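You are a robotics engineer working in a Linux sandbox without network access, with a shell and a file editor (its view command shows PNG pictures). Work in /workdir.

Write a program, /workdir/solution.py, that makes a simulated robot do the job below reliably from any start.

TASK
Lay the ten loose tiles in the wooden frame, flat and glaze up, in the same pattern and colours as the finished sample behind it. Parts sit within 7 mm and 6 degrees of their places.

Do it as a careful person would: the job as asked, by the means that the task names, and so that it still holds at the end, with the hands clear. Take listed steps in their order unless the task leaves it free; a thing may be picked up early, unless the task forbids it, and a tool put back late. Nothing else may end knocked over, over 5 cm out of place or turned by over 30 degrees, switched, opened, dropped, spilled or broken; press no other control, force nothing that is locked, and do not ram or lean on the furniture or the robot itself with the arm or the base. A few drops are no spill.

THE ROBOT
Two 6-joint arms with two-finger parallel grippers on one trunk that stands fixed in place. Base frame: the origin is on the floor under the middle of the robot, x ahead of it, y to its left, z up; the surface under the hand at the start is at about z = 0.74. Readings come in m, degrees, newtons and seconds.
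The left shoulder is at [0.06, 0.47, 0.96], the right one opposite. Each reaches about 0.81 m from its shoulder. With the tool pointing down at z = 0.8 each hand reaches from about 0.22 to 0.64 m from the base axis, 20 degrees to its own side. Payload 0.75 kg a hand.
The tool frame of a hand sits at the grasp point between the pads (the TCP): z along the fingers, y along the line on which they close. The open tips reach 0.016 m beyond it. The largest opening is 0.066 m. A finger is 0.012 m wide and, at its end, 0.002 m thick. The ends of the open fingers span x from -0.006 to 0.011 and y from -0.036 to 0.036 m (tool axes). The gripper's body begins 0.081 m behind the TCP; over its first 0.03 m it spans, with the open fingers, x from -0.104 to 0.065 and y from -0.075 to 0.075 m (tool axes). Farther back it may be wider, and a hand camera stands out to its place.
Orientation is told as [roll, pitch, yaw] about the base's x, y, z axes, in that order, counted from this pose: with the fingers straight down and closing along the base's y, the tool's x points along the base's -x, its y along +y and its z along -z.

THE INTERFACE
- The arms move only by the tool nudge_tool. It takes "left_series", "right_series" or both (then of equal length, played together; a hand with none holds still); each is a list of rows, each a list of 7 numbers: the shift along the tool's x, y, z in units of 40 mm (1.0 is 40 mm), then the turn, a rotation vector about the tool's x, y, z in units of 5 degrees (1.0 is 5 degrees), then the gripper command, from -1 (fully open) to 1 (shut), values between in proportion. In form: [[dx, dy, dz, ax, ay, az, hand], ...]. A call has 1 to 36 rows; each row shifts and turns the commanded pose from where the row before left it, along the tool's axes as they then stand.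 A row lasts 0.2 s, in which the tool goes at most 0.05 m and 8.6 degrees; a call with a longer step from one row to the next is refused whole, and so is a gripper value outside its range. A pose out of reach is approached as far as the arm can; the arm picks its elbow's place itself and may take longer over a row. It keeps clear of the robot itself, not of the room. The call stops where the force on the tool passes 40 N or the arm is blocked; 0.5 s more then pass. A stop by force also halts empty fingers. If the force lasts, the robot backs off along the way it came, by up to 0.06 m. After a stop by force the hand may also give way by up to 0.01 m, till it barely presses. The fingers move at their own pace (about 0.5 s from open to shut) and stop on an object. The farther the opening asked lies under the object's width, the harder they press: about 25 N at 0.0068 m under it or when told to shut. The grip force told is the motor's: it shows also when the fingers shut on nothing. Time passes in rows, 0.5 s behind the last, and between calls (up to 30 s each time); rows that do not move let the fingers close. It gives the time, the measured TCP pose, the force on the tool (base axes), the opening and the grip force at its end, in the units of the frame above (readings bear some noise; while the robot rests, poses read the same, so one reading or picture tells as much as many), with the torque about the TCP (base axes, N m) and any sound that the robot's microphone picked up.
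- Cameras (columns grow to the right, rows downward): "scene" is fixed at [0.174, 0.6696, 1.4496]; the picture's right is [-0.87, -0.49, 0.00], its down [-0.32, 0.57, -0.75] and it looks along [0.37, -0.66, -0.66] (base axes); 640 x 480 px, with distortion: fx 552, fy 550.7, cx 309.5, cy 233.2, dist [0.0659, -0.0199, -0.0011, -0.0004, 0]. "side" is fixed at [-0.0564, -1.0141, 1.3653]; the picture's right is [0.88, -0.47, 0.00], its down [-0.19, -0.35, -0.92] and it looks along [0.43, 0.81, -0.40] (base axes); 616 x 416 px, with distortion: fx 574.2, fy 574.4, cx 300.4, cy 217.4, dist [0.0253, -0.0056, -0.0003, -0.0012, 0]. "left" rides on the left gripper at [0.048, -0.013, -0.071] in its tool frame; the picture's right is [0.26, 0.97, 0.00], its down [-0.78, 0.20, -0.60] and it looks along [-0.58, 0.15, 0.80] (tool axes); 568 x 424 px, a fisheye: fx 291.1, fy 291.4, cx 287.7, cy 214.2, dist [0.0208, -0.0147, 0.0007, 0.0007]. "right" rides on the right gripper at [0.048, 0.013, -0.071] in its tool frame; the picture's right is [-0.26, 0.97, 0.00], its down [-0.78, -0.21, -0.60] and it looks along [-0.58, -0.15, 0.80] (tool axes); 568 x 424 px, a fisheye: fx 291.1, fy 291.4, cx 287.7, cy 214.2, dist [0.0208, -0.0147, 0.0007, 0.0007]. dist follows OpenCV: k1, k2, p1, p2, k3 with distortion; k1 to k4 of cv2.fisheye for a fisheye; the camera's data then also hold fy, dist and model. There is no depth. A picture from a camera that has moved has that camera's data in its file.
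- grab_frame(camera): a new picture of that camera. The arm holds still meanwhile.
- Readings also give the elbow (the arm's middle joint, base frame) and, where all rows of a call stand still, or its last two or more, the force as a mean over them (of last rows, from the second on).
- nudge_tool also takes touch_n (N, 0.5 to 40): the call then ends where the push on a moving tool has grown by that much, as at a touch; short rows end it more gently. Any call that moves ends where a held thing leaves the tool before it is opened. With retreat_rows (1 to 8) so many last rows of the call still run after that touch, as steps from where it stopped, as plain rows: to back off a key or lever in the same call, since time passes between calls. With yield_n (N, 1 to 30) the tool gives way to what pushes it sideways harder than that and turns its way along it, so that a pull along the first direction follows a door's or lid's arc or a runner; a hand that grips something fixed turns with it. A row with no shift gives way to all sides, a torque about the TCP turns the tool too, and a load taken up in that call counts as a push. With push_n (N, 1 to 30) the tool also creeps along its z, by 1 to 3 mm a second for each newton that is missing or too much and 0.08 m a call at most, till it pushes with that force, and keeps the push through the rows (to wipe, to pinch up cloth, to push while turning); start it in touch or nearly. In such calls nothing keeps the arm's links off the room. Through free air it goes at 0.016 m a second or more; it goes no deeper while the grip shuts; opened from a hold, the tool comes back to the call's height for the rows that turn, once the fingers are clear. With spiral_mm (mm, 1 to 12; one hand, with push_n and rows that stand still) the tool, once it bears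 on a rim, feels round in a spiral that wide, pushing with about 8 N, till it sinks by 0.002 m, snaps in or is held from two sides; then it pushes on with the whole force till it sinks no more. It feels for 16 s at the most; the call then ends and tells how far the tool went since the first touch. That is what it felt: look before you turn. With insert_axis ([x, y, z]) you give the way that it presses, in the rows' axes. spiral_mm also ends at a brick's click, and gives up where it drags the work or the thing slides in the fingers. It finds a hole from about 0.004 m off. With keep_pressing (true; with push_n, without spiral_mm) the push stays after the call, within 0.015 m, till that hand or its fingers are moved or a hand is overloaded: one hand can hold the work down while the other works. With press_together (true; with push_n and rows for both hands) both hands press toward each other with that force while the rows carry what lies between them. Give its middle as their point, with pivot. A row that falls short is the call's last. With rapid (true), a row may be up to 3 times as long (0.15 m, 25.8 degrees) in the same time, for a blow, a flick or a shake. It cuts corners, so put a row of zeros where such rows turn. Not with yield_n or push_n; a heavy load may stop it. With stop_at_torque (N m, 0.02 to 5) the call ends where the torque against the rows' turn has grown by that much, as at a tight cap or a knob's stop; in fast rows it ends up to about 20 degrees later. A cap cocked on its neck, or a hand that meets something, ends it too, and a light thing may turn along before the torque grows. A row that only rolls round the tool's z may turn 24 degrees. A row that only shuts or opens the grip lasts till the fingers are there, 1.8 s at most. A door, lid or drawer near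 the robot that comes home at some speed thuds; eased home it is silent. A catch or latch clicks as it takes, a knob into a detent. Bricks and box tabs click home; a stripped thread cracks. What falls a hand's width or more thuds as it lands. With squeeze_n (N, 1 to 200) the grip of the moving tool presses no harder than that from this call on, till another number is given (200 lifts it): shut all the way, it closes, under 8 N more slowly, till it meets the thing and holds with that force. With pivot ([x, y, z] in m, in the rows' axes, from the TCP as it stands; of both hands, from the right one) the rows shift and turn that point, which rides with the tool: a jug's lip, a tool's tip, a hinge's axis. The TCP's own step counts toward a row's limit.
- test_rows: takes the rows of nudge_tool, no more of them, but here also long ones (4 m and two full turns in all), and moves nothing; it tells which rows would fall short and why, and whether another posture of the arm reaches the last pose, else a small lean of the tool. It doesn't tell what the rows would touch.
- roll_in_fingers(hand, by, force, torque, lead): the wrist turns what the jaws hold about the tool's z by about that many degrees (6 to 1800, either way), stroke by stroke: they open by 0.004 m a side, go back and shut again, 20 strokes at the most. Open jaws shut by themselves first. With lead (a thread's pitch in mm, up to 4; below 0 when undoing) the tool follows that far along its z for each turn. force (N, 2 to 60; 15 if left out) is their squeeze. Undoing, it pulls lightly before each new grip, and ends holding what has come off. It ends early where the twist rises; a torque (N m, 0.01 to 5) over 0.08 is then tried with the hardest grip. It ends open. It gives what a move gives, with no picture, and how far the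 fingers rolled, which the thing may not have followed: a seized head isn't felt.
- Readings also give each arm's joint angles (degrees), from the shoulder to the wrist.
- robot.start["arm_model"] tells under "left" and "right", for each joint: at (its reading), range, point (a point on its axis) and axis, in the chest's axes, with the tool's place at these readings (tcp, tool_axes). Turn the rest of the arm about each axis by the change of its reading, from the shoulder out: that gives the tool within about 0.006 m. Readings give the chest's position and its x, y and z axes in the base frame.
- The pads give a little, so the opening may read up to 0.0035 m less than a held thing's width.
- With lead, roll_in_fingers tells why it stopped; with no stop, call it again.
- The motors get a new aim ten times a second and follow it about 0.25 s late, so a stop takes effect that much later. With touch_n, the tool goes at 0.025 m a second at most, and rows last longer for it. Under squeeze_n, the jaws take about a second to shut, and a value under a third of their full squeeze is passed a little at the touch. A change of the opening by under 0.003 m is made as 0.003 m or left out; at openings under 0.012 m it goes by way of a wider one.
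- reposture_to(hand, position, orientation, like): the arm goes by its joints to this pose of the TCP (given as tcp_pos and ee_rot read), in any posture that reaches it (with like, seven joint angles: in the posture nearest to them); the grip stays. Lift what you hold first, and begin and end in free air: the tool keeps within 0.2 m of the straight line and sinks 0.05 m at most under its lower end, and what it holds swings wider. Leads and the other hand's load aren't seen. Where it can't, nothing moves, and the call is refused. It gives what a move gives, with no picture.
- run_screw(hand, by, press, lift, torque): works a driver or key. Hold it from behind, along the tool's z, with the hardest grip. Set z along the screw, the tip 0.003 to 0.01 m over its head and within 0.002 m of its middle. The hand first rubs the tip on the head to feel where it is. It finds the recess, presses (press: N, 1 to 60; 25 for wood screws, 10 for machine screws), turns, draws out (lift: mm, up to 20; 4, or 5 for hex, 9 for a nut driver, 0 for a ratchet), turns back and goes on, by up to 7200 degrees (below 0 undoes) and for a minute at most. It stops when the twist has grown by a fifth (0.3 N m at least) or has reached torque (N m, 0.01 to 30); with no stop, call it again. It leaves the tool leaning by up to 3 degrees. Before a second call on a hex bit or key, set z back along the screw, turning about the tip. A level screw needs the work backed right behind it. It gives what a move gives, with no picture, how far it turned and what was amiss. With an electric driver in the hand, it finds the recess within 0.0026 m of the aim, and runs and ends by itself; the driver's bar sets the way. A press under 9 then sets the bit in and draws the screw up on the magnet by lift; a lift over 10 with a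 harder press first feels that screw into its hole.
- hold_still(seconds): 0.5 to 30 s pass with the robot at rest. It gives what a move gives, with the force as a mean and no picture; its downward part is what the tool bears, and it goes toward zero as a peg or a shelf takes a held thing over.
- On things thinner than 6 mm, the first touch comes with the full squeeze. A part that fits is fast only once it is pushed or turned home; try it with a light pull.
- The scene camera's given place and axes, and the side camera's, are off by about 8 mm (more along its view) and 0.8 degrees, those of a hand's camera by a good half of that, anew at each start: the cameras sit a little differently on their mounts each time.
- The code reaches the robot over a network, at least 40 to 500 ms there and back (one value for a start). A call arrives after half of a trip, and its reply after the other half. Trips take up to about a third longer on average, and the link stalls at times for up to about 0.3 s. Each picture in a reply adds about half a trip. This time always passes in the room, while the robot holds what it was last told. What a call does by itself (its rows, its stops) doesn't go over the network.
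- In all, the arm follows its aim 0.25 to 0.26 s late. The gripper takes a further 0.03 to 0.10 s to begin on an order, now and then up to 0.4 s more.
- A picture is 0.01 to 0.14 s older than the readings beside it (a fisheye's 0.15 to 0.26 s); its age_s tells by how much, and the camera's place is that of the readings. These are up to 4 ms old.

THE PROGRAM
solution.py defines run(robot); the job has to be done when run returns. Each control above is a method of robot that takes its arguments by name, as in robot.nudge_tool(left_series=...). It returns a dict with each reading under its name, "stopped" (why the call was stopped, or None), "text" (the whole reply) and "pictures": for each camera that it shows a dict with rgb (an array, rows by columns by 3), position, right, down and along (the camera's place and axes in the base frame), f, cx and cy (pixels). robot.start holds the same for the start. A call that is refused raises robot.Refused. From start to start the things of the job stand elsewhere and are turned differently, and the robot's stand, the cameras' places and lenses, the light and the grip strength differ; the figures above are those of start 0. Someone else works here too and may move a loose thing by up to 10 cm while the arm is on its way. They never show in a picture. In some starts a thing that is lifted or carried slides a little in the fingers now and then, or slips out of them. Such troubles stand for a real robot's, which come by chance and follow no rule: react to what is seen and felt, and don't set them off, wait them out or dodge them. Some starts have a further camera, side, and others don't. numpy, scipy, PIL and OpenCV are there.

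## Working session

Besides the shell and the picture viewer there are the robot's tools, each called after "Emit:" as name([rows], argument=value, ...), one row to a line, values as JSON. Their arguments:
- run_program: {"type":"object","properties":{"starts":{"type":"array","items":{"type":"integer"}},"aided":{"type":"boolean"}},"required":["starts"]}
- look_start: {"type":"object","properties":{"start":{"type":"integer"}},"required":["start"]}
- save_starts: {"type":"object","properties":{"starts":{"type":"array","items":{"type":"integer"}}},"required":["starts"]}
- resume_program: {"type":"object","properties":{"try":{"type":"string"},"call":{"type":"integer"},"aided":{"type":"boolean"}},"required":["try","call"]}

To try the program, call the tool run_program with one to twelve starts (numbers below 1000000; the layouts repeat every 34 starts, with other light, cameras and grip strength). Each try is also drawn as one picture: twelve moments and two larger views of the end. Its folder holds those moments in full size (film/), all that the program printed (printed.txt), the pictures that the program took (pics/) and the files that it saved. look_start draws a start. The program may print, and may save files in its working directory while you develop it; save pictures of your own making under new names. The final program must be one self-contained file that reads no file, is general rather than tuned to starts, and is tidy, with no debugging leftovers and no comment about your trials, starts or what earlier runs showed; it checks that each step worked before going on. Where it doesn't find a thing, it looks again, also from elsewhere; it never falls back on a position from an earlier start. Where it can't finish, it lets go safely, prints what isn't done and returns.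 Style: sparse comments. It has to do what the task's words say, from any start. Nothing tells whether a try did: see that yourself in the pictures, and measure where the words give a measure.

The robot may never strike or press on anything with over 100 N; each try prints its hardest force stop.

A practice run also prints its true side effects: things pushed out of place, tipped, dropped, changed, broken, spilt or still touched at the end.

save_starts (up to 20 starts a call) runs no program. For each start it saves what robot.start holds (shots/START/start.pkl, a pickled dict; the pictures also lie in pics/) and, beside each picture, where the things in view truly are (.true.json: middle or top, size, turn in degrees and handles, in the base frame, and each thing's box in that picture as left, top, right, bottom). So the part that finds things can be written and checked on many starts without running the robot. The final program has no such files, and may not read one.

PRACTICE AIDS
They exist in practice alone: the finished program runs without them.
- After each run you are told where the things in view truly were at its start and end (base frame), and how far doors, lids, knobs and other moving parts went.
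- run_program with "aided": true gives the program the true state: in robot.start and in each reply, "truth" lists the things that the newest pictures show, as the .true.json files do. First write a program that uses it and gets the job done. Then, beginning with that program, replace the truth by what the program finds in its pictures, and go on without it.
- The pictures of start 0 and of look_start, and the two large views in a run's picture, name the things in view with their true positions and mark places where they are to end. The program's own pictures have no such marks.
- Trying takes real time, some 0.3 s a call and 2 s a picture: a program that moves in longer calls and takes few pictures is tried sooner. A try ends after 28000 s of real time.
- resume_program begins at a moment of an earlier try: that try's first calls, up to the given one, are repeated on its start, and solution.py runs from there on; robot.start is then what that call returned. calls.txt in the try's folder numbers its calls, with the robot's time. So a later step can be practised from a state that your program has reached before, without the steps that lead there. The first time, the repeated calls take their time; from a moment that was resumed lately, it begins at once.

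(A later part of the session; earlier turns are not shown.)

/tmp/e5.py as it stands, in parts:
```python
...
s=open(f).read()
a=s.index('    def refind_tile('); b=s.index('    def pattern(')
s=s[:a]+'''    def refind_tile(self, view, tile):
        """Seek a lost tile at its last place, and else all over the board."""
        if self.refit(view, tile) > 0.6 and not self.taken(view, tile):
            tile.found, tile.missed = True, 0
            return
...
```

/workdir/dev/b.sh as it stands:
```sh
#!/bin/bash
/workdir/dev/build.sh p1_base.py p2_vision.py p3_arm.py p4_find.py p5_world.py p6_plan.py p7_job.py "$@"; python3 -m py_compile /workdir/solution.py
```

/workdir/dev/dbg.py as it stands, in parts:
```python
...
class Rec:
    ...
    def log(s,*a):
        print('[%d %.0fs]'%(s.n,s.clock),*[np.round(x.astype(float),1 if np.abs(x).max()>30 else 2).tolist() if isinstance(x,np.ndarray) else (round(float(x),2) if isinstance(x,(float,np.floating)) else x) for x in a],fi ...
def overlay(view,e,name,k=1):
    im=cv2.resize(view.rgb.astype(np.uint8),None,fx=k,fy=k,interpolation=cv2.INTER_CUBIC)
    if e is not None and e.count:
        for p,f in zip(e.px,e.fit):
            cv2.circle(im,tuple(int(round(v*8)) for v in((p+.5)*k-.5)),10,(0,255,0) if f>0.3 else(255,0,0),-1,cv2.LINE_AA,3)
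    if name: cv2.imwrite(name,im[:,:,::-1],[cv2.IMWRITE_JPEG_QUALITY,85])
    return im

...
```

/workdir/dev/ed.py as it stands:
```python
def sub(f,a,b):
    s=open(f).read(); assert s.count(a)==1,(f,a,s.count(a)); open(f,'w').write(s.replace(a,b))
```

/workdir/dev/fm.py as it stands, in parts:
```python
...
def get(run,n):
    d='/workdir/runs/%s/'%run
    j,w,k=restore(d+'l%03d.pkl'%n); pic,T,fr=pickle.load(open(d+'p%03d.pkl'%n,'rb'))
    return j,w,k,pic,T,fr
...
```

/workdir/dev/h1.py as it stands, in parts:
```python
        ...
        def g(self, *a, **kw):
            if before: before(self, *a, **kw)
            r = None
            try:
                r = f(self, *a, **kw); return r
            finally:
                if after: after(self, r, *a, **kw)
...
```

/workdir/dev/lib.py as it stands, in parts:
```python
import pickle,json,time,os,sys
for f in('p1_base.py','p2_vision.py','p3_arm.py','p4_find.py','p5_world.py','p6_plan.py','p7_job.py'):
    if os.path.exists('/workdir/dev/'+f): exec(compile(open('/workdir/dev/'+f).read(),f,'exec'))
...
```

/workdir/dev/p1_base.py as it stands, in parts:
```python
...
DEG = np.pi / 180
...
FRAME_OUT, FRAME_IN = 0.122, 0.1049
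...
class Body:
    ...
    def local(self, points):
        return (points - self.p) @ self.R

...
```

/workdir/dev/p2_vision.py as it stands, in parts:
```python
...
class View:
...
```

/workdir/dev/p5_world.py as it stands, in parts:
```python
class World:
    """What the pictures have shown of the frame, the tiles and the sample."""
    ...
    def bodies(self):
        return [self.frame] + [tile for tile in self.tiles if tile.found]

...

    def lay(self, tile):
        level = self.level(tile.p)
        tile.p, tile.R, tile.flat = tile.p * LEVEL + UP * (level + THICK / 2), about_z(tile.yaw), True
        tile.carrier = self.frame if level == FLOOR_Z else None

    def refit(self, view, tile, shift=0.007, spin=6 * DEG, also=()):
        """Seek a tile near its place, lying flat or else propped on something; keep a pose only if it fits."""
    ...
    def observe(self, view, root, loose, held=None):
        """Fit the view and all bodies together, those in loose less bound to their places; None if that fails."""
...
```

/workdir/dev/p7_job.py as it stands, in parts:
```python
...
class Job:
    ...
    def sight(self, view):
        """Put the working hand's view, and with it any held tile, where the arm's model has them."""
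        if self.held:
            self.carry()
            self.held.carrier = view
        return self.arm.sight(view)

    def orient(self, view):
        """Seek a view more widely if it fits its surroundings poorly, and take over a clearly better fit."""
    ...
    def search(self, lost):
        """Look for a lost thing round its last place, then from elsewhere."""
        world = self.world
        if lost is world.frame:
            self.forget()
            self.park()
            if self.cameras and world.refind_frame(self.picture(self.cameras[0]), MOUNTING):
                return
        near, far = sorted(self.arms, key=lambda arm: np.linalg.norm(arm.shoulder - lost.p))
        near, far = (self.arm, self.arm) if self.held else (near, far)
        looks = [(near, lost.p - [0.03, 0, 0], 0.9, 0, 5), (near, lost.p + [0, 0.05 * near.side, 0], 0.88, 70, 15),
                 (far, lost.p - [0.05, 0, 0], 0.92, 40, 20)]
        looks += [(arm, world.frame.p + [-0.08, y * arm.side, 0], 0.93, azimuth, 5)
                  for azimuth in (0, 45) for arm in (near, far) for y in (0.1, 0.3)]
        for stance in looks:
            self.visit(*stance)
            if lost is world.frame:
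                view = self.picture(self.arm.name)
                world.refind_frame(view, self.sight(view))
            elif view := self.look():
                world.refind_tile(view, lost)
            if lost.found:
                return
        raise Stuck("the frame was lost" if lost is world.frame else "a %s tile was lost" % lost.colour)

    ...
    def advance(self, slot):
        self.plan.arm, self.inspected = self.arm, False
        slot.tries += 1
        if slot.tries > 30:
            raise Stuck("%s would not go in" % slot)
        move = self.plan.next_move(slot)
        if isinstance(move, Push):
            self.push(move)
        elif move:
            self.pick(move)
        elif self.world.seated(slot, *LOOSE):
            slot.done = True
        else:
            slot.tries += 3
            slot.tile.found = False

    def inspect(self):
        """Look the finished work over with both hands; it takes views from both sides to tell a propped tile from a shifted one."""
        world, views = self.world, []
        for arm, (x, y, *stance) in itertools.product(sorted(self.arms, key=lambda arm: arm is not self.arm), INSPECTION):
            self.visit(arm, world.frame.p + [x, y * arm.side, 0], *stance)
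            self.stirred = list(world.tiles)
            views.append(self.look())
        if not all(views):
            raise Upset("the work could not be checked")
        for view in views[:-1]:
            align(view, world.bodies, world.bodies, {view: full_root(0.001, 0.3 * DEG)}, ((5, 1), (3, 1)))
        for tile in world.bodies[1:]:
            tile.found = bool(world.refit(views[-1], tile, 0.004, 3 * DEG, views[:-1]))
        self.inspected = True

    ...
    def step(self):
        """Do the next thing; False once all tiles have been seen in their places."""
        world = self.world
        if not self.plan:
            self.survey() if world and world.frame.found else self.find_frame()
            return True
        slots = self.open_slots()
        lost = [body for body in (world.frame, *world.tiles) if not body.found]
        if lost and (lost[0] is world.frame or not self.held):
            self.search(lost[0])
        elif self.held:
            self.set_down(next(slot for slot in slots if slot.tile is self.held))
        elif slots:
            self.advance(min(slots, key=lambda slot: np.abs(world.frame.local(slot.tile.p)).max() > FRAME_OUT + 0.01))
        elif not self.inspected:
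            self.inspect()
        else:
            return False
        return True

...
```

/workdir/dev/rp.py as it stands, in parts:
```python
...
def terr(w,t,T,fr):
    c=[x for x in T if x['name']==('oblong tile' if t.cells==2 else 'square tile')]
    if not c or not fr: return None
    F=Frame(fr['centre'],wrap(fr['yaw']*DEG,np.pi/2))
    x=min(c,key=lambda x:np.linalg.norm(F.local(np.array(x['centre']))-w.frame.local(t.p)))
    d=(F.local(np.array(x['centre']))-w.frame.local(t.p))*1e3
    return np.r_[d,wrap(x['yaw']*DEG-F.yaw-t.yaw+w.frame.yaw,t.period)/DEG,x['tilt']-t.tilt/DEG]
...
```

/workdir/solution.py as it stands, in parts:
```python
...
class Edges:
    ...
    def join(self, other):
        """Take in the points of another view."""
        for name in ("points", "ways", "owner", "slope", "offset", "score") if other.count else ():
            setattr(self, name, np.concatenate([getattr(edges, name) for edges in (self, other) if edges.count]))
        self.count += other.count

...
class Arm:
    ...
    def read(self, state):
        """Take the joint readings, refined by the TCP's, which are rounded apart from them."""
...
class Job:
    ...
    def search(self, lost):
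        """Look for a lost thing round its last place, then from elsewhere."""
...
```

Emit:
run_program(starts=[300,301,302,303,304,305,306,307,308,309,311,314], aided=true)

```text
start 300: the program ran to its end; ended at 640 s after 456 calls; force stops 0; side effects: none; picture: runs/039_start300/film.png
truly, at the start (base frame, m): oblong tile middle [0.465, 0.195, 0.757], turned -87.0 degrees; square tile middle [0.5, 0.31, 0.757], turned -85.0 degrees; oblong tile middle [0.55, -0.275, 0.757], turned -92.0 degrees; oblong tile middle [0.635, 0.195, 0.757], turned -93.0 degrees; oblong tile middle [0.635, -0.275, 0.757], turned -88.0 degrees; oblong tile middle [0.465, -0.275, 0.757], turned -86.0 degrees; oblong tile middle [0.55, 0.195, 0.757], turned -91.0 degrees; square tile middle [0.595, 0.31, 0.757], turned -94.0 degrees; square tile middle [0.595, -0.39, 0.757], turned -87.0 degrees; square tile middle [0.5, -0.39, 0.757], turned -96.0 degrees; wooden frame middle [0.545, -0.04, 0.761], turned -90.0 degrees; tile kit board middle [0.555, -0.04, 0.746], turned -90.0 degrees
truly, at the end (base frame, m): oblong tile middle [0.47, 0.013, 0.769], turned -90.0 degrees; square tile middle [0.469, -0.068, 0.769], turned -91.0 degrees; oblong tile middle [0.6, -0.017, 0.769], turned 179.0 degrees; oblong tile middle [0.548, 0.037, 0.769], turned 1.0 degrees; oblong tile middle [0.573, -0.093, 0.769], turned -91.0 degrees; oblong tile middle [0.494, -0.118, 0.769], turned 0.0 degrees; oblong tile middle [0.523, -0.042, 0.769], turned -91.0 degrees; square tile middle [0.625, 0.038, 0.769], turned -89.0 degrees; square tile middle [0.624, -0.068, 0.769], turned -91.0 degrees; square tile middle [0.623, -0.119, 0.769], turned -91.0 degrees
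All tiles are laid.
calls 456 clock 639.8

start 301: the program ran to its end; ended at 948 s after 545 calls; force stops 0; side effects: none; picture: runs/039_start301/film.png
truly, at the start (base frame, m): oblong tile middle [0.465, 0.245, 0.757], turned -87.0 degrees; square tile middle [0.5, 0.36, 0.757], turned -85.0 degrees; oblong tile middle [0.55, -0.225, 0.757], turned -92.0 degrees; oblong tile middle [0.635, 0.245, 0.757], turned -93.0 degrees; oblong tile middle [0.635, -0.225, 0.757], turned -88.0 degrees; oblong tile middle [0.465, -0.225, 0.757], turned -86.0 degrees; oblong tile middle [0.55, 0.245, 0.757], turned -91.0 degrees; square tile middle [0.595, 0.36, 0.757], turned -94.0 degrees; square tile middle [0.595, -0.34, 0.757], turned -87.0 degrees; square tile middle [0.5, -0.34, 0.757], turned -96.0 degrees; wooden frame middle [0.545, 0.01, 0.761], turned -90.0 degrees; tile kit board middle [0.555, 0.01, 0.746], turned -90.0 degrees
truly, at the end (base frame, m): oblong tile middle [0.469, 0.063, 0.769], turned -90.0 degrees; square tile middle [0.467, -0.014, 0.769], turned -90.0 degrees; oblong tile middle [0.598, 0.036, 0.769], turned 0.0 degrees; oblong tile middle [0.548, 0.088, 0.769], turned -1.0 degrees; oblong tile middle [0.573, -0.043, 0.769], turned -90.0 degrees; oblong tile middle [0.494, -0.067, 0.769], turned 0.0 degrees; oblong tile middle [0.521, 0.012, 0.769], turned -91.0 degrees; square tile middle [0.624, 0.087, 0.769], turned -90.0 degrees; square tile middle [0.622, -0.015, 0.769], turned -90.0 degrees; square tile middle [0.623, -0.066, 0.769], turned -90.0 degrees
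All tiles are laid.
calls 545 clock 947.6

start 302: the program ran to its end; ended at 682 s after 487 calls; force stops 0; side effects: none; picture: runs/039_start302/film.png
truly, at the start (base frame, m): oblong tile middle [0.465, 0.195, 0.757], turned -87.0 degrees; square tile middle [0.5, 0.31, 0.757], turned -85.0 degrees; oblong tile middle [0.55, -0.275, 0.757], turned -92.0 degrees; oblong tile middle [0.635, 0.195, 0.757], turned -93.0 degrees; oblong tile middle [0.635, -0.275, 0.757], turned -88.0 degrees; oblong tile middle [0.465, -0.275, 0.757], turned -86.0 degrees; oblong tile middle [0.55, 0.195, 0.757], turned -91.0 degrees; square tile middle [0.595, 0.31, 0.757], turned -94.0 degrees; square tile middle [0.595, -0.39, 0.757], turned -87.0 degrees; square tile middle [0.5, -0.39, 0.757], turned -96.0 degrees; wooden frame middle [0.545, -0.04, 0.761], turned -90.0 degrees; tile kit board middle [0.555, -0.04, 0.746], turned -90.0 degrees
truly, at the end (base frame, m): oblong tile middle [0.467, 0.013, 0.769], turned -90.0 degrees; square tile middle [0.468, -0.068, 0.769], turned -90.0 degrees; oblong tile middle [0.598, -0.016, 0.769], turned 179.0 degrees; oblong tile middle [0.548, 0.039, 0.769], turned 0.0 degrees; oblong tile middle [0.572, -0.092, 0.769], turned -91.0 degrees; oblong tile middle [0.493, -0.118, 0.769], turned 0.0 degrees; oblong tile middle [0.521, -0.042, 0.769], turned -89.0 degrees; square tile middle [0.624, 0.037, 0.769], turned -90.0 degrees; square tile middle [0.623, -0.067, 0.769], turned -91.0 degrees; square tile middle [0.623, -0.117, 0.769], turned -91.0 degrees
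All tiles are laid.
calls 487 clock 682.1

start 303: the program ran to its end; ended at 628 s after 417 calls; force stops 0; side effects: none; picture: runs/039_start303/film.png
truly, at the start (base frame, m): oblong tile middle [0.465, 0.245, 0.757], turned -87.0 degrees; square tile middle [0.5, 0.36, 0.757], turned -85.0 degrees; oblong tile middle [0.55, -0.225, 0.757], turned -92.0 degrees; oblong tile middle [0.635, 0.245, 0.757], turned -93.0 degrees; oblong tile middle [0.635, -0.225, 0.757], turned -88.0 degrees; oblong tile middle [0.465, -0.225, 0.757], turned -86.0 degrees; oblong tile middle [0.55, 0.245, 0.757], turned -91.0 degrees; square tile middle [0.595, 0.36, 0.757], turned -94.0 degrees; square tile middle [0.595, -0.34, 0.757], turned -87.0 degrees; square tile middle [0.5, -0.34, 0.757], turned -96.0 degrees; wooden frame middle [0.545, 0.01, 0.761], turned -90.0 degrees; tile kit board middle [0.555, 0.01, 0.746], turned -90.0 degrees
truly, at the end (base frame, m): oblong tile middle [0.469, 0.063, 0.769], turned -90.0 degrees; square tile middle [0.467, -0.013, 0.769], turned -90.0 degrees; oblong tile middle [0.597, 0.038, 0.769], turned 0.0 degrees; oblong tile middle [0.548, 0.089, 0.769], turned 0.0 degrees; oblong tile middle [0.574, -0.043, 0.769], turned -90.0 degrees; oblong tile middle [0.498, -0.066, 0.769], turned 0.0 degrees; oblong tile middle [0.522, 0.012, 0.769], turned -89.0 degrees; square tile middle [0.624, 0.089, 0.769], turned -90.0 degrees; square tile middle [0.624, -0.014, 0.769], turned -90.0 degrees; square tile middle [0.624, -0.068, 0.769], turned -90.0 degrees
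All tiles are laid.
calls 417 clock 627.7

start 304: the program ran to its end; ended at 895 s after 503 calls; force stops 0; side effects: none; picture: runs/039_start304/film.png
truly, at the start (base frame, m): oblong tile middle [0.465, 0.245, 0.757], turned -87.0 degrees; square tile middle [0.5, 0.36, 0.757], turned -85.0 degrees; oblong tile middle [0.55, -0.225, 0.757], turned -92.0 degrees; oblong tile middle [0.635, 0.245, 0.757], turned -93.0 degrees; oblong tile middle [0.635, -0.225, 0.757], turned -88.0 degrees; oblong tile middle [0.465, -0.225, 0.757], turned -86.0 degrees; oblong tile middle [0.55, 0.245, 0.757], turned -91.0 degrees; square tile middle [0.595, 0.36, 0.757], turned -94.0 degrees; square tile middle [0.595, -0.34, 0.757], turned -87.0 degrees; square tile middle [0.5, -0.34, 0.757], turned -96.0 degrees; wooden frame middle [0.545, 0.01, 0.761], turned -90.0 degrees; tile kit board middle [0.555, 0.01, 0.746], turned -90.0 degrees
truly, at the end (base frame, m): oblong tile middle [0.468, 0.063, 0.769], turned -90.0 degrees; square tile middle [0.468, -0.013, 0.769], turned -90.0 degrees; oblong tile middle [0.598, 0.038, 0.769], turned 0.0 degrees; oblong tile middle [0.548, 0.089, 0.769], turned 0.0 degrees; oblong tile middle [0.574, -0.038, 0.769], turned -90.0 degrees; oblong tile middle [0.495, -0.067, 0.769], turned 0.0 degrees; oblong tile middle [0.523, 0.012, 0.769], turned -89.0 degrees; square tile middle [0.624, 0.089, 0.769], turned -90.0 degrees; square tile middle [0.624, -0.013, 0.769], turned -90.0 degrees; square tile middle [0.624, -0.068, 0.769], turned -90.0 degrees
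All tiles are laid.
calls 503 clock 894.9

start 305: the program ran to its end; ended at 700 s after 490 calls; force stops 0; side effects: none; picture: runs/039_start305/film.png
truly, at the start (base frame, m): oblong tile middle [0.465, 0.245, 0.757], turned -87.0 degrees; square tile middle [0.5, 0.36, 0.757], turned -85.0 degrees; oblong tile middle [0.55, -0.225, 0.757], turned -92.0 degrees; oblong tile middle [0.635, 0.245, 0.757], turned -93.0 degrees; oblong tile middle [0.635, -0.225, 0.757], turned -88.0 degrees; oblong tile middle [0.465, -0.225, 0.757], turned -86.0 degrees; oblong tile middle [0.55, 0.245, 0.757], turned -91.0 degrees; square tile middle [0.595, 0.36, 0.757], turned -94.0 degrees; square tile middle [0.595, -0.34, 0.757], turned -87.0 degrees; square tile middle [0.5, -0.34, 0.757], turned -96.0 degrees; wooden frame middle [0.545, 0.01, 0.761], turned -90.0 degrees; tile kit board middle [0.555, 0.01, 0.746], turned -90.0 degrees
truly, at the end (base frame, m): oblong tile middle [0.469, 0.062, 0.769], turned -90.0 degrees; square tile middle [0.468, -0.014, 0.769], turned -90.0 degrees; oblong tile middle [0.598, 0.038, 0.769], turned 0.0 degrees; oblong tile middle [0.548, 0.089, 0.769], turned 0.0 degrees; oblong tile middle [0.573, -0.042, 0.769], turned -90.0 degrees; oblong tile middle [0.494, -0.067, 0.769], turned 0.0 degrees; oblong tile middle [0.521, 0.013, 0.769], turned -90.0 degrees; square tile middle [0.624, 0.088, 0.769], turned -90.0 degrees; square tile middle [0.624, -0.013, 0.769], turned -90.0 degrees; square tile middle [0.624, -0.067, 0.769], turned -90.0 degrees
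All tiles are laid.
calls 490 clock 699.5

start 306: the program ran to its end; ended at 724 s after 474 calls; force stops 0; side effects: none; picture: runs/039_start306/film.png
truly, at the start (base frame, m): oblong tile middle [0.465, 0.245, 0.757], turned -87.0 degrees; square tile middle [0.5, 0.36, 0.757], turned -85.0 degrees; oblong tile middle [0.55, -0.225, 0.757], turned -92.0 degrees; oblong tile middle [0.635, 0.245, 0.757], turned -93.0 degrees; oblong tile middle [0.635, -0.225, 0.757], turned -88.0 degrees; oblong tile middle [0.465, -0.225, 0.757], turned -86.0 degrees; oblong tile middle [0.563, 0.227, 0.757], turned -85.0 degrees; square tile middle [0.61, 0.362, 0.757], turned 53.0 degrees; square tile middle [0.595, -0.34, 0.757], turned -87.0 degrees; square tile middle [0.495, -0.317, 0.757], turned 95.0 degrees; wooden frame middle [0.545, 0.01, 0.761], turned -90.0 degrees; tile kit board middle [0.555, 0.01, 0.746], turned -90.0 degrees
truly, at the end (base frame, m): oblong tile middle [0.469, 0.061, 0.769], turned -90.0 degrees; square tile middle [0.467, -0.015, 0.769], turned -90.0 degrees; oblong tile middle [0.599, 0.037, 0.769], turned 0.0 degrees; oblong tile middle [0.549, 0.087, 0.769], turned 1.0 degrees; oblong tile middle [0.572, -0.041, 0.769], turned -90.0 degrees; oblong tile middle [0.494, -0.066, 0.769], turned 0.0 degrees; oblong tile middle [0.521, 0.01, 0.769], turned -89.0 degrees; square tile middle [0.625, 0.086, 0.769], turned 90.0 degrees; square tile middle [0.622, -0.014, 0.769], turned -90.0 degrees; square tile middle [0.622, -0.068, 0.769], turned 90.0 degrees
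All tiles are laid.
calls 474 clock 724.2

start 307: the program ran to its end; ended at 662 s after 431 calls; force stops 0; side effects: none; picture: runs/039_start307/film.png
truly, at the start (base frame, m): oblong tile middle [0.465, 0.245, 0.757], turned -87.0 degrees; square tile middle [0.5, 0.36, 0.757], turned -85.0 degrees; oblong tile middle [0.55, -0.225, 0.757], turned -92.0 degrees; oblong tile middle [0.635, 0.245, 0.757], turned -93.0 degrees; oblong tile middle [0.635, -0.225, 0.757], turned -88.0 degrees; oblong tile middle [0.457, -0.209, 0.757], turned -91.0 degrees; oblong tile middle [0.55, 0.245, 0.757], turned -91.0 degrees; square tile middle [0.595, 0.36, 0.757], turned -94.0 degrees; square tile middle [0.595, -0.34, 0.757], turned -87.0 degrees; square tile middle [0.5, -0.34, 0.757], turned -96.0 degrees; wooden frame middle [0.545, 0.01, 0.761], turned -90.0 degrees; tile kit board middle [0.555, 0.01, 0.746], turned -90.0 degrees
truly, at the end (base frame, m): oblong tile middle [0.469, 0.062, 0.769], turned -90.0 degrees; square tile middle [0.467, -0.015, 0.769], turned -88.0 degrees; oblong tile middle [0.598, 0.037, 0.769], turned 1.0 degrees; oblong tile middle [0.548, 0.088, 0.769], turned 0.0 degrees; oblong tile middle [0.574, -0.04, 0.769], turned -90.0 degrees; oblong tile middle [0.493, -0.066, 0.769], turned -180.0 degrees; oblong tile middle [0.522, 0.011, 0.769], turned -89.0 degrees; square tile middle [0.624, 0.088, 0.769], turned -90.0 degrees; square tile middle [0.624, -0.013, 0.769], turned -90.0 degrees; square tile middle [0.624, -0.066, 0.769], turned -90.0 degrees
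All tiles are laid.
calls 431 clock 662.1

start 308: the program ran to its end; ended at 806 s after 426 calls; force stops 0; side effects: none; picture: runs/039_start308/film.png
truly, at the start (base frame, m): oblong tile middle [0.465, 0.245, 0.757], turned -87.0 degrees; square tile middle [0.5, 0.36, 0.757], turned -85.0 degrees; oblong tile middle [0.55, -0.225, 0.757], turned -92.0 degrees; oblong tile middle [0.635, 0.245, 0.757], turned -93.0 degrees; oblong tile middle [0.635, -0.225, 0.757], turned -88.0 degrees; oblong tile middle [0.465, -0.225, 0.757], turned -86.0 degrees; oblong tile middle [0.55, 0.245, 0.757], turned -91.0 degrees; square tile middle [0.595, 0.36, 0.757], turned -94.0 degrees; square tile middle [0.595, -0.34, 0.757], turned -87.0 degrees; square tile middle [0.488, -0.35, 0.757], turned 176.0 degrees; wooden frame middle [0.545, 0.01, 0.761], turned -90.0 degrees; tile kit board middle [0.555, 0.01, 0.746], turned -90.0 degrees
truly, at the end (base frame, m): oblong tile middle [0.468, 0.062, 0.769], turned -90.0 degrees; square tile middle [0.467, -0.014, 0.769], turned -90.0 degrees; oblong tile middle [0.598, 0.039, 0.769], turned 0.0 degrees; oblong tile middle [0.547, 0.089, 0.769], turned 0.0 degrees; oblong tile middle [0.571, -0.042, 0.769], turned -90.0 degrees; oblong tile middle [0.494, -0.064, 0.769], turned 0.0 degrees; oblong tile middle [0.52, 0.013, 0.769], turned -89.0 degrees; square tile middle [0.623, 0.089, 0.769], turned -90.0 degrees; square tile middle [0.622, -0.011, 0.769], turned -90.0 degrees; square tile middle [0.624, -0.065, 0.769], turned -180.0 degrees
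All tiles are laid.
calls 426 clock 806.1

start 309: the program ran to its end; ended at 681 s after 365 calls; force stops 0; side effects: none; picture: runs/039_start309/film.png
truly, at the start (base frame, m): oblong tile middle [0.465, 0.245, 0.757], turned -87.0 degrees; square tile middle [0.486, 0.377, 0.757], turned 170.0 degrees; oblong tile middle [0.55, -0.225, 0.757], turned -92.0 degrees; oblong tile middle [0.635, 0.245, 0.757], turned -93.0 degrees; oblong tile middle [0.645, -0.261, 0.757], turned -14.0 degrees; oblong tile middle [0.465, -0.225, 0.757], turned -86.0 degrees; oblong tile middle [0.55, 0.245, 0.757], turned -91.0 degrees; square tile middle [0.595, 0.36, 0.757], turned -94.0 degrees; square tile middle [0.595, -0.34, 0.757], turned -87.0 degrees; square tile middle [0.5, -0.34, 0.757], turned -96.0 degrees; wooden frame middle [0.545, 0.01, 0.761], turned -90.0 degrees; tile kit board middle [0.555, 0.01, 0.746], turned -90.0 degrees
truly, at the end (base frame, m): oblong tile middle [0.468, 0.063, 0.769], turned -90.0 degrees; square tile middle [0.471, -0.01, 0.774], turned -179.0 degrees; oblong tile middle [0.598, 0.039, 0.774], turned 0.0 degrees; oblong tile middle [0.547, 0.089, 0.769], turned 0.0 degrees; oblong tile middle [0.572, -0.043, 0.769], turned 90.0 degrees; oblong tile middle [0.465, -0.225, 0.757], turned -86.0 degrees; oblong tile middle [0.523, 0.012, 0.769], turned -90.0 degrees; square tile middle [0.623, 0.086, 0.769], turned -89.0 degrees; square tile middle [0.623, -0.012, 0.769], turned -90.0 degrees; square tile middle [0.629, -0.066, 0.773], turned -91.0 degrees
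Stopped, as the blue tile at row 4, column 3 would not go in. Not laid: the blue tile at row 4, column 3; the white tile at row 3, column 4.
calls 365 clock 680.6

start 311: the program ran to its end; ended at 557 s after 362 calls; force stops 0; side effects: none; picture: runs/039_start311/film.png
truly, at the start (base frame, m): oblong tile middle [0.465, 0.195, 0.757], turned -87.0 degrees; square tile middle [0.5, 0.31, 0.757], turned -85.0 degrees; oblong tile middle [0.55, -0.275, 0.757], turned -92.0 degrees; oblong tile middle [0.635, 0.195, 0.757], turned -93.0 degrees; oblong tile middle [0.635, -0.275, 0.757], turned -88.0 degrees; oblong tile middle [0.462, -0.294, 0.757], turned -69.0 degrees; oblong tile middle [0.55, 0.195, 0.757], turned -91.0 degrees; square tile middle [0.577, 0.307, 0.757], turned 34.0 degrees; square tile middle [0.585, -0.385, 0.757], turned 144.0 degrees; square tile middle [0.5, -0.39, 0.757], turned -96.0 degrees; wooden frame middle [0.545, -0.04, 0.761], turned -90.0 degrees; tile kit board middle [0.555, -0.04, 0.746], turned -90.0 degrees
truly, at the end (base frame, m): oblong tile middle [0.467, 0.012, 0.769], turned -90.0 degrees; square tile middle [0.468, -0.068, 0.769], turned -91.0 degrees; oblong tile middle [0.598, -0.017, 0.769], turned 179.0 degrees; oblong tile middle [0.545, 0.038, 0.769], turned 0.0 degrees; oblong tile middle [0.573, -0.093, 0.769], turned -91.0 degrees; oblong tile middle [0.492, -0.119, 0.769], turned 0.0 degrees; oblong tile middle [0.522, -0.043, 0.769], turned -90.0 degrees; square tile middle [0.622, 0.036, 0.769], turned -2.0 degrees; square tile middle [0.624, -0.068, 0.769], turned 180.0 degrees; square tile middle [0.624, -0.119, 0.769], turned -90.0 degrees
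All tiles are laid.
calls 362 clock 556.6

start 314: the program ran to its end; ended at 855 s after 576 calls; force stops 0; side effects: none; picture: runs/039_start314/film.png
truly, at the start (base frame, m): oblong tile middle [0.515, 0.245, 0.757], turned -87.0 degrees; square tile middle [0.55, 0.36, 0.757], turned -85.0 degrees; oblong tile middle [0.6, -0.225, 0.757], turned -92.0 degrees; oblong tile middle [0.685, 0.245, 0.757], turned -93.0 degrees; oblong tile middle [0.685, -0.225, 0.757], turned -88.0 degrees; oblong tile middle [0.497, -0.225, 0.757], turned -175.0 degrees; oblong tile middle [0.6, 0.245, 0.757], turned -91.0 degrees; square tile middle [0.639, 0.346, 0.757], turned -100.0 degrees; square tile middle [0.626, -0.348, 0.757], turned 74.0 degrees; square tile middle [0.55, -0.34, 0.757], turned -96.0 degrees; wooden frame middle [0.595, 0.01, 0.761], turned -90.0 degrees; tile kit board middle [0.605, 0.01, 0.746], turned -90.0 degrees
truly, at the end (base frame, m): oblong tile middle [0.517, 0.063, 0.769], turned -90.0 degrees; square tile middle [0.516, -0.013, 0.769], turned -90.0 degrees; oblong tile middle [0.647, 0.037, 0.769], turned 2.0 degrees; oblong tile middle [0.598, 0.089, 0.769], turned 0.0 degrees; oblong tile middle [0.623, -0.042, 0.769], turned -91.0 degrees; oblong tile middle [0.542, -0.069, 0.769], turned 180.0 degrees; oblong tile middle [0.571, 0.013, 0.769], turned -90.0 degrees; square tile middle [0.674, 0.089, 0.769], turned -90.0 degrees; square tile middle [0.673, -0.018, 0.769], turned 89.0 degrees; square tile middle [0.673, -0.068, 0.769], turned -92.0 degrees
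All tiles are laid.
calls 576 clock 854.7
```

```bash
cd /workdir && cp dev/fallback_029.py solution.py; cat > dev/insp.py <<'E'
import sys,glob,re
tot=dict(P=0,miss=0,F=0,false=0)
for d in sorted(glob.glob('/workdir/runs/%s_start*'%sys.argv[1])):
    L=open(d+'/log.txt').read().split('\n'); out=[]
    for i,l in enumerate(L):
        if 'INSPECTED' in l:
            row=[]
            for t in L[i+1:i+11]:
                m=re.search(r'(\w\d#\d)\(.* t([\d.]+)( PROP)? fit([\d.]+)/(\d+)\)(LOST)? true\+\((.*) t(\d+)\)',t)
                if not m: row.append('?'); continue
                P=int(m[8])>=2; b=bool(m[3])
                tot['P' if P else 'F']+=1
                if P and not b: tot['miss']+=1
                if b and not P: tot['false']+=1
                if P or b or m[6]: row.append('%s%s%s(%s/%s)'%(m[1],' MISS' if P and not b else ' FALSE' if b and not P else '',' LOST' if m[6] else '',m[2],m[8]))
            out.append(l.split()[0]+' '+' '.join(row))
    print(d[-8:],'BAD',sum('BAD' in l for l in L),' | '.join(out))
print(tot)
E
python dev/insp.py 039; grep -vE "look|landing|stock" runs/039_start309/log.txt | cut -c1-200 | tail -60
```

```text
start300 BAD 4 [409 W2#2(4.2/4) G2#7(4.0/4) | [455 
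start301 BAD 5 [502 Y1#8(11.8/12) G2#5(4.6/4) B1#7(9.1/9) | [544 
start302 BAD 4 [444 Y1#9(7.8/9) B1#0(8.8/9) | [486 
start303 BAD 3 [382 Y1#9(8.6/9) G2#7(4.1/4) | [416 
start304 BAD 3 [441 W2#1(8.2/9) W2#4(8.6/8) | [467 W2#1(7.6/9) | [480 W2#1(8.4/9) | [502 
start305 BAD 3 [453 Y1#6(9.1/9) G2#8(4.2/4) | [489 
start306 BAD 4 [430 Y1#5(8.4/9) G2#2(11.9/12) G2#3(4.8/6) | [473 
start307 BAD 3 [397 Y1#6(8.3/9) G2#4(12.1/12) | [430 
start308 BAD 4 [395 Y1#6(12.5/9) G2#9(3.9/4) | [425 
start309 BAD 3 
start311 BAD 2 [361 
start314 BAD 1 [575 
{'P': 22, 'miss': 0, 'F': 198, 'false': 0}
[72 146s] PICK right W2#0(7.1,-234.2,-7.0 y88.2 t0.0 fit0.00/0) true+(-2.1,-0.8,0.0 y-0.2 t0) az88 lean35 cost 2.7 pt [0.0, 0.0, 0.0] open 66.0
[82 168s] SET the white tile at row 1, column 2 slot [52.0, 26.0, 5.0] hold [-0.16, -0.27, 0.89] gap 49.0
[94 185s]   misfit [99.2, 89.9]
[94 185s] PICK left W2#0(-30.1,-29.6,5.0 y89.9 t0.0 fit0.99/14) true+(0.1,0.6,0.0 y0.1 t0) az-89 lean47 cost 0.56 pt [23.8, -0.0, 0.0] open 66.0
[105 208s] SET the white tile at row 1, column 2 slot [52.0, 26.0, 5.0] hold [-17.15, -1.19, 18.18] gap 49.0
[105 208s] BAD [0.0, 7.5, 0.0]
[123 234s]   misfit [7.22, 0.32]
[123 234s] PICK right B1#1(52.9,-350.6,-7.0 y2.7 t0.0 fit0.00/0) true+(-2.9,0.6,0.0 y0.3 t0) az2 lean47 cost 3.13 pt [-11.0, 0.0, 0.0] open 66.0
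[137 260s] SET the blue tile at row 1, column 3 slot [78.0, -26.0, 5.0] hold [-7.12, -0.59, 6.41] gap 49.0
[150 280s]   misfit [24.86, 0.36]
[150 280s] PUSH right B1#1(53.3,-28.7,5.0 y-0.4 t0.0 fit0.65/20) true+(-0.3,-0.3,0.0 y-0.6 t0) az15 lean47 cost 0.43 dir10 len23.0 at [-25.0, -6.0, 0.3]
[161 296s] PUSH right B1#1(77.4,-25.5,5.0 y-1.9 t0.0 fit0.67/14) true+(-1.4,0.5,0.0 y-0.1 t0) az36 lean47 cost 0.36 dir88 len2.5 at [-0.0, -25.0, 0.3]
[174 321s] PICK right Y1#9(-45.4,-352.1,-7.0 y-6.0 t0.0 fit0.00/0) true+(0.4,2.1,0.0 y0.0 t0) az-5 lean47 cost 0.41 pt [-5.5, 0.0, 0.0] open 66.0
[185 339s] SET the yellow tile at row 1, column 4 slot [78.0, -78.0, 5.0] hold [-5.25, -0.29, 4.6] gap 49.0
[185 339s] BAD [8.0, 0.0, 0.0]
[206 368s]   misfit [6.7, 0.68]
[206 368s] PICK right G2#5(100.3,-269.9,-7.0 y165.6 t0.0 fit0.41/6) true+(-0.3,-1.1,0.0 y0.4 t0) az-13 lean41 cost 0.53 pt [13.6, -0.0, 0.0] open 66.0
[216 384s] SET the green tile at row 2, column 3 slot [26.0, -52.0, 5.0] hold [-9.79, -0.52, 9.66] gap 49.0
[230 406s]   misfit [0.4, 0.56]
[230 406s] PICK left G2#4(4.9,237.2,-7.0 y89.0 t0.0 fit0.51/5) true+(0.1,-2.2,0.0 y0.0 t0) az-90 lean35 cost 0.01 pt [0.0, 0.0, 0.0] open 66.0
[242 431s] SET the green tile at row 3, column 2 slot [-26.0, 0.0, 5.0] hold [-0.54, -0.1, -0.66] gap 49.3
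[257 452s]   misfit [6.51, 0.44]
[257 452s] PUSH left G2#4(-31.4,3.6,5.0 y90.4 t0.0 fit0.69/13) true+(0.4,-0.6,0.0 y0.6 t0) az-73 lean47 cost 0.27 dir-18 len8.0 at [-24.0, 25.0, 2.4]
[267 467s] PUSH left G2#4(-27.8,1.6,5.0 y94.3 t0.0 fit0.77/14) true+(0.8,-0.6,0.0 y-0.3 t0) az-71 lean47 cost 0.22 dir5 len8.5 at [7.22, 25.0, 0.3]
[278 482s] PICK left G2#7(-81.1,236.4,-7.0 y92.9 t0.0 fit0.00/0) true+(1.1,-1.4,0.0 y0.1 t0) az-86 lean29 cost 0.01 pt [0.0, 0.0, 0.0] open 66.0
[287 497s] SET the green tile at row 4, column 1 slot [-78.0, 52.0, 5.0] hold [-0.75, -0.06, 0.09] gap 49.3
[301 516s]   misfit [2.58, 0.41]
[301 516s] SEARCH B1#1(77.2,-20.0,5.0 y-0.5 t0.0 fit0.74/6)LOST true+(0.8,-2.0,0.0 y0.5 t0)
[304 528s]   -> B1#1(77.7,-21.9,5.0 y0.4 t0.0 fit0.83/5) true+(0.3,-0.1,0.0 y-0.4 t0)
[304 528s] PICK left B1#6(-60.9,371.7,-7.0 y79.6 t0.0 fit0.00/0) true+(1.9,-4.7,0.0 y0.4 t0) az-99 lean29 cost 0.03 pt [0.0, 0.0, 0.0] open 66.0
[315 550s] SET the blue tile at row 4, column 3 slot [-78.0, -26.0, 5.0] hold [-0.96, -0.11, 0.6] gap 49.0
[315 550s] BAD [0.0, 9.0, 0.0]
[329 571s] UPSET something has moved
[329 571s]   misfit [5.45, 0.2]
[329 571s] RECOVER
[331 573s] SEARCH B1#6(-77.0,-21.0,5.0 y90.3 t0.0 fit0.25/28)LOST true+(2.0,1.0,5.0 y-0.3 t12)
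[334 585s]   -> B1#6(-74.3,-21.0,5.0 y86.2 t0.0 fit0.58/24) true+(-0.7,1.0,5.0 y3.8 t12)
[334 585s] SEARCH B1#6(-74.3,-21.0,5.0 y86.2 t0.0 fit0.58/24)LOST true+(-0.7,1.0,5.0 y3.8 t12)
[336 592s]   -> B1#6(-74.5,-21.0,5.0 y86.8 t0.0 fit0.57/24) true+(-0.5,1.0,5.0 y3.2 t12)
[336 592s] SEARCH B1#6(-74.5,-21.0,5.0 y86.8 t0.0 fit0.57/24)LOST true+(-0.5,1.0,5.0 y3.2 t12)
[338 598s]   -> B1#6(-74.3,-20.8,5.0 y85.4 t0.0 fit0.57/16) true+(-0.7,0.8,5.0 y4.6 t12)
[338 598s] PUSH right G2#7(-79.1,53.1,11.3 y87.6 t9.6 PROP fit0.24/23) true+(2.1,-1.1,-6.3 y2.4 t0) az24 lean14 cost 0.37 dir88 len4.4 at [-50.4, 0.5, 0.4]
[346 612s] UPSET the fingers did not get down beside the tile
[346 612s] RECOVER
[348 615s] SEARCH B1#6(-72.5,-22.0,5.0 y85.4 t0.0 fit0.39/21)LOST true+(-1.5,2.0,5.0 y5.6 t12)
[350 620s]   -> B1#6(-72.1,-20.6,5.0 y0.3 t0.0 fit0.60/16) true+(-1.9,0.6,5.0 y0.7 t12)
[350 620s] SEARCH B1#6(-72.1,-20.6,5.0 y0.3 t0.0 fit0.60/16)LOST true+(-1.9,0.6,5.0 y0.7 t12)
[352 626s]   -> B1#6(-72.3,-20.6,5.0 y-0.1 t0.0 fit0.62/16) true+(-1.7,0.6,5.0 y1.1 t12)
[352 626s] SEARCH B1#6(-72.3,-20.6,5.0 y-0.1 t0.0 fit0.62/16)LOST true+(-1.7,0.6,5.0 y1.1 t12)
[354 633s]   -> B1#6(-72.4,-20.6,5.0 y0.2 t0.0 fit0.60/16) true+(-1.6,0.6,5.0 y0.8 t12)
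[354 633s] SEARCH B1#6(-72.4,-20.6,5.0 y0.2 t0.0 fit0.60/16)LOST true+(-1.6,0.6,5.0 y0.8 t12)
[356 639s]   -> B1#6(-72.1,-20.7,5.0 y-0.5 t0.0 fit0.67/16) true+(-1.9,0.7,5.0 y1.5 t12)
[356 639s] SEARCH B1#6(-72.1,-20.7,5.0 y-0.5 t0.0 fit0.67/16)LOST true+(-1.9,0.7,5.0 y1.5 t12)
[358 646s]   -> B1#6(-72.2,-20.5,5.0 y0.3 t0.0 fit0.55/16) true+(-1.8,0.5,5.0 y0.7 t12)
[358 646s] SEARCH G2#4(-22.7,1.4,5.0 y89.8 t0.0 fit0.23/6)LOST true+(0.7,0.6,0.0 y0.2 t0)
[361 660s]   -> G2#4(-22.8,1.5,5.0 y90.7 t0.0 fit0.66/11) true+(0.8,0.5,0.0 y-0.7 t0)
[361 660s] SEARCH B1#6(-72.6,-20.2,5.0 y0.2 t0.0 fit0.44/16)LOST true+(-1.4,0.2,5.0 y0.8 t12)
[364 673s]   -> B1#6(-72.4,-20.5,5.0 y-0.2 t0.0 fit0.64/16) true+(-1.6,0.5,5.0 y1.2 t12)
[364 673s] STUCK the blue tile at row 4, column 3 would not go in
[365 681s] END cpu 87.18
```

```bash
cd /workdir/dev && grep -E "^\[(32[0-9]|33[0-9]) " ../runs/039_start309/log.txt | cut -c1-200; cat > tmp_e.py <<'E'
from rp import *
ims=[]
for n in(329,334,350):
    j,w,k,pic,T,fr=get('039_start309',n); W=j.world; j.picture=lambda c:View(pic); t=W.tiles[6]
    v=View(pic); j.orient(v); root=j.sight(v)
    if n>329: W.observe(v,root,[])
    _o=World.oddness
    def odd(s,tile):
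        r=_o(s,tile); print('   ',tile.flat,'odd %.2f'%r,'fit %.2f'%tile.fit,terr(W,tile,T,fr),'tilt %.1f'%(tile.tilt/DEG)); return r
    World.oddness=odd
    _a=align
    def al(*a,**k):
        e=_a(*a,**k); print('    mean %.2f'%e.fit.mean(),e.count); ims.append(overlay(v,e,None,1.2)[:330]); return e
    import lib; g=World.refit.__globals__; g['align']=al
    print(n,W.refit(v,t)); g['align']=_a; World.oddness=_o
cv2.imwrite('/workdir/view/a.png',np.vstack([np.hstack(ims[k:k+2]) for k in range(0,len(ims)-1,2)])[:,:,::-1])
E
python tmp_e.py
```

```text
[320 559s]   look l fit 0.84 tip [-75.5, -18.9, 18.1] B1#6(-75.5,-19.9,18.1 y89.7 t0.7 fit0.80/16) true+(0.5,0.9,-0.1 y0.3 t1)
[320 559s]   landing [-76.4, -20.0, 5.0] lift 7.5 cost 0.02
[323 563s]   look l fit 0.85 tip [-74.3, -19.8, 13.9] B1#6(-74.4,-20.8,14.2 y90.2 t2.1 fit0.83/13) true+(0.4,0.8,-0.2 y-0.2 t2)
[323 563s]   landing [-76.4, -20.0, 5.0] lift 8.0 cost 0.01
[326 566s]   look l fit 0.84 tip [-75.6, -19.3, 14.3] B1#6(-75.7,-20.1,14.5 y90.0 t2.6 fit0.74/14) true+(0.7,0.1,0.5 y0.0 t2)
[329 571s] UPSET something has moved
[329 571s]   look l fit 0.75 tip [-75.1, -20.3, 40.9] B1#6(-77.1,-20.6,5.0 y90.2 t0.0 fit0.25/28)LOST true+(2.1,0.6,5.0 y-0.2 t12)
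[329 571s]   misfit [5.45, 0.2]
[329 571s] RECOVER
[331 573s]   look l fit 0.74 tip [-75.3, -20.9, 41.4]
[331 573s] SEARCH B1#6(-77.0,-21.0,5.0 y90.3 t0.0 fit0.25/28)LOST true+(2.0,1.0,5.0 y-0.3 t12)
[334 585s]   look r fit 0.72 tip [-126.6, -42.5, 135.6]
[334 585s]   -> B1#6(-74.3,-21.0,5.0 y86.2 t0.0 fit0.58/24) true+(-0.7,1.0,5.0 y3.8 t12)
[334 585s] SEARCH B1#6(-74.3,-21.0,5.0 y86.2 t0.0 fit0.58/24)LOST true+(-0.7,1.0,5.0 y3.8 t12)
[336 592s]   look r fit 0.72 tip [-123.8, -41.8, 136.7]
[336 592s]   -> B1#6(-74.5,-21.0,5.0 y86.8 t0.0 fit0.57/24) true+(-0.5,1.0,5.0 y3.2 t12)
[336 592s] SEARCH B1#6(-74.5,-21.0,5.0 y86.8 t0.0 fit0.57/24)LOST true+(-0.5,1.0,5.0 y3.2 t12)
[338 598s]   look r fit 0.71 tip [-124.9, -42.8, 136.3]
[338 598s]   -> B1#6(-74.3,-20.8,5.0 y85.4 t0.0 fit0.57/16) true+(-0.7,0.8,5.0 y4.6 t12)
[338 598s] PUSH right G2#7(-79.1,53.1,11.3 y87.6 t9.6 PROP fit0.24/23) true+(2.1,-1.1,-6.3 y2.4 t0) az24 lean14 cost 0.37 dir88 len4.4 at [-50.4, 0.5, 0.4]
    mean 0.50 65
    True odd 0.00 fit 0.24 [ 1.44  0.77  5.   -0.32 12.  ] tilt 0.0
    mean 0.47 93
    False odd 0.15 fit 0.47 [ 0.37 -5.25 -1.98 -0.27  5.87] tilt 6.1
329 0.0
    mean 0.49 40
    True odd 0.00 fit 0.42 [-0.37  0.98  5.    2.51 12.  ] tilt 0.0
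    mean 0.62 52
    False odd 0.08 fit 0.58 [ 1.36  0.3  -0.53  1.06  1.01] tilt 11.0
334 0.5363410288623733
    mean 0.49 36
    True odd 0.00 fit 0.38 [-2.08  0.66  5.    1.45 12.  ] tilt 0.0
    mean 0.62 42
    False odd 0.08 fit 0.60 [0.84 0.19 0.65 1.08 4.14] tilt 7.9
350 0.5441195424781017
```

View /workdir/view/a.png

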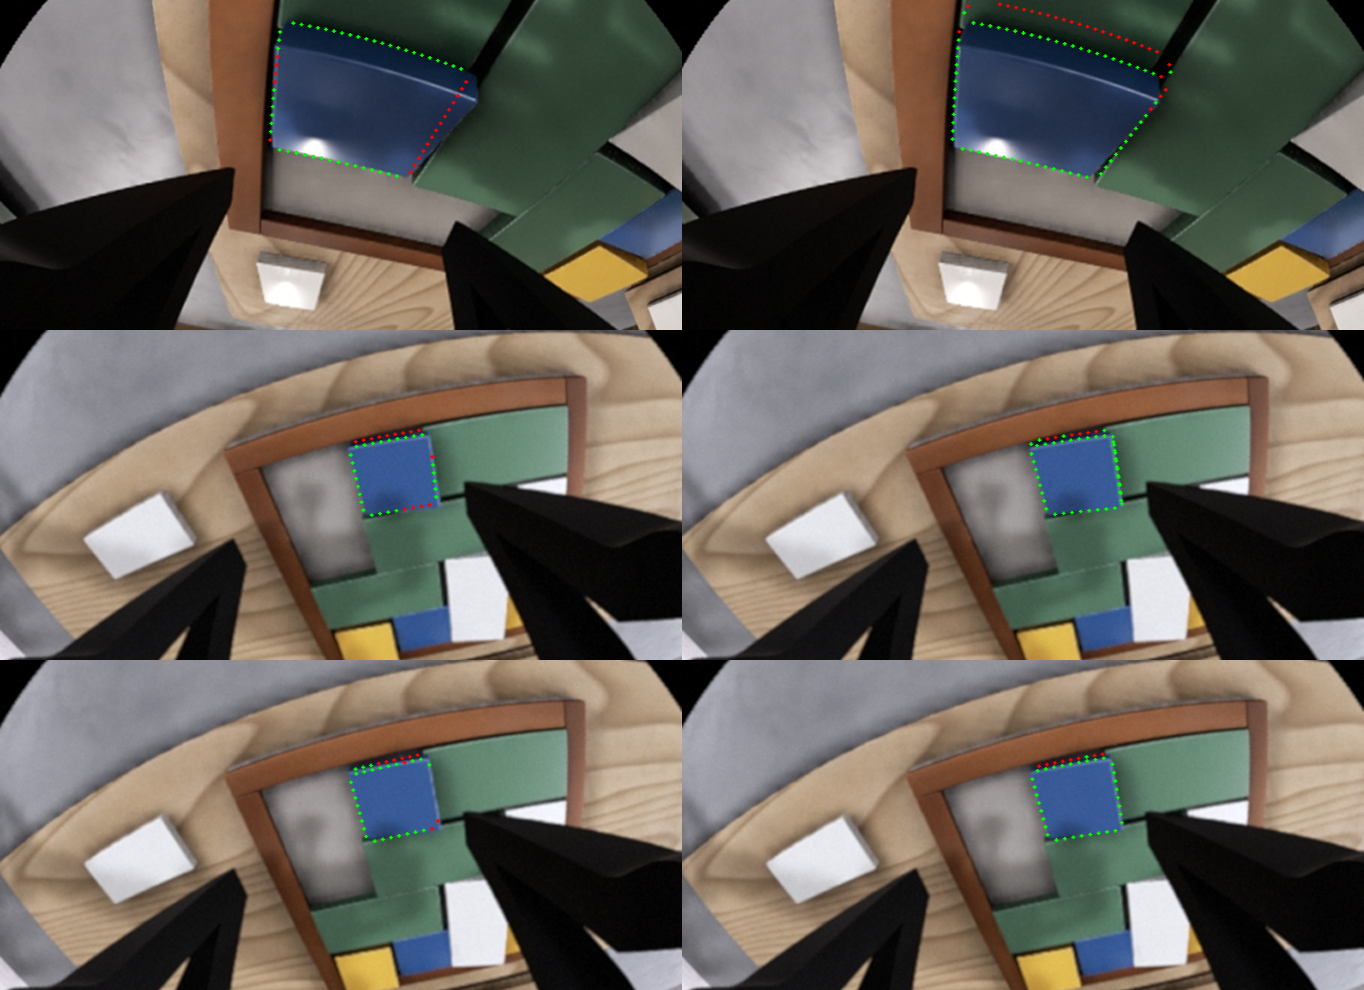

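```bash
cd /workdir/dev && cat o_res.py; ls ../runs/039_start309/s*.pkl | tail -12 | xargs -n1 basename | tr '\n' ' '; cat > tmp_e.py <<'E'
from ed import sub
sub('p5_world.py','''    def lay(self, tile):
''','''    def framed(self, tile):
        """Whether a tile lies in or on the frame."""
        return np.abs(self.frame.local(tile.p)).max() < FRAME_OUT + 0.01

    def lay(self, tile):
''')
sub('p7_job.py','key=lambda slot: np.abs(world.frame.local(slot.tile.p)).max() > FRAME_OUT + 0.01))','key=lambda slot: not world.framed(slot.tile)))')
sub('p7_job.py','''            slot.tries += 3
            slot.tile.found = False
''','''            slot.tries += 3
            if self.world.framed(slot.tile):
                self.inspect()
            else:
                slot.tile.found = False
''')
sub('p7_job.py','''        """Look the finished work over with both hands; it takes views from both sides to tell a propped tile from a shifted one."""
        world, views = self.world, []
''','''        """Look the work over with both hands; it takes views from both sides to tell a propped tile from a shifted one."""
        world, views = self.world, []
        tiles = [tile for tile in world.bodies[1:] if world.framed(tile)]
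''')
sub('p7_job.py','self.stirred = list(world.tiles)','self.stirred = tiles')
sub('p7_job.py','''        for tile in world.bodies[1:]:
            tile.found = bool(world.refit(views[-1]''','''        for tile in tiles:
            tile.found = bool(world.refit(views[-1]''')
E
python tmp_e.py; sed -n '/def advance/,/def open_slots/p' p7_job.py
```

```text
_run2 = run
def run(robot):
    global RESUME
    def gap(c):
        j = undump('/workdir/runs/%s/s%03d.pkl' % c, globals(), None)[0]
        return abs(max(a.state['clock'] for a in j.arms) - robot.start.get('clock', 0))
    RESUME = min([('033_start204', 366), ('033_start209', 352), ('033_start34025', 568)], key=gap)
    _run2(robot)
s301.pkl s304.pkl s334.pkl s336.pkl s338.pkl s348.pkl s350.pkl s352.pkl s354.pkl s356.pkl s361.pkl s364.pkl     def advance(self, slot):
        self.plan.arm, self.inspected = self.arm, False
        slot.tries += 1
        if slot.tries > 30:
            raise Stuck("%s would not go in" % slot)
        move = self.plan.next_move(slot)
        if isinstance(move, Push):
            self.push(move)
        elif move:
            self.pick(move)
        elif self.world.seated(slot, *LOOSE):
            slot.done = True
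        else:
            slot.tries += 3
            if self.world.framed(slot.tile):
                self.inspect()
            else:
                slot.tile.found = False

    def inspect(self):
        """Look the work over with both hands; it takes views from both sides to tell a propped tile from a shifted one."""
        world, views = self.world, []
        tiles = [tile for tile in world.bodies[1:] if world.framed(tile)]
        for arm, (x, y, *stance) in itertools.product(sorted(self.arms, key=lambda arm: arm is not self.arm), INSPECTION):
            self.visit(arm, world.frame.p + [x, y * arm.side, 0], *stance)
            self.stirred = tiles
            views.append(self.look())
        if not all(views):
            raise Upset("the work could not be checked")
        for view in views[:-1]:
            align(view, world.bodies, world.bodies, {view: full_root(0.001, 0.3 * DEG)}, ((5, 1), (3, 1)))
        for tile in tiles:
            tile.found = bool(world.refit(views[-1], tile, 0.004, 3 * DEG, views[:-1]))
        self.inspected = True

    def open_slots(self):
```

```bash
cd /workdir/dev && cat > tmp_e.py <<'E'
from ed import sub
sub('p7_job.py','''        """Look for a lost thing round its last place, then from elsewhere."""
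        world = self.world
''','''        """Look for a lost thing round its last place, then from elsewhere."""
        world, self.inspected = self.world, False
''')
E
python tmp_e.py; echo "RESUME = ('039_start309', 334)" > o.py; ./b.sh h1.py o.py
```

```text
(no output)
```

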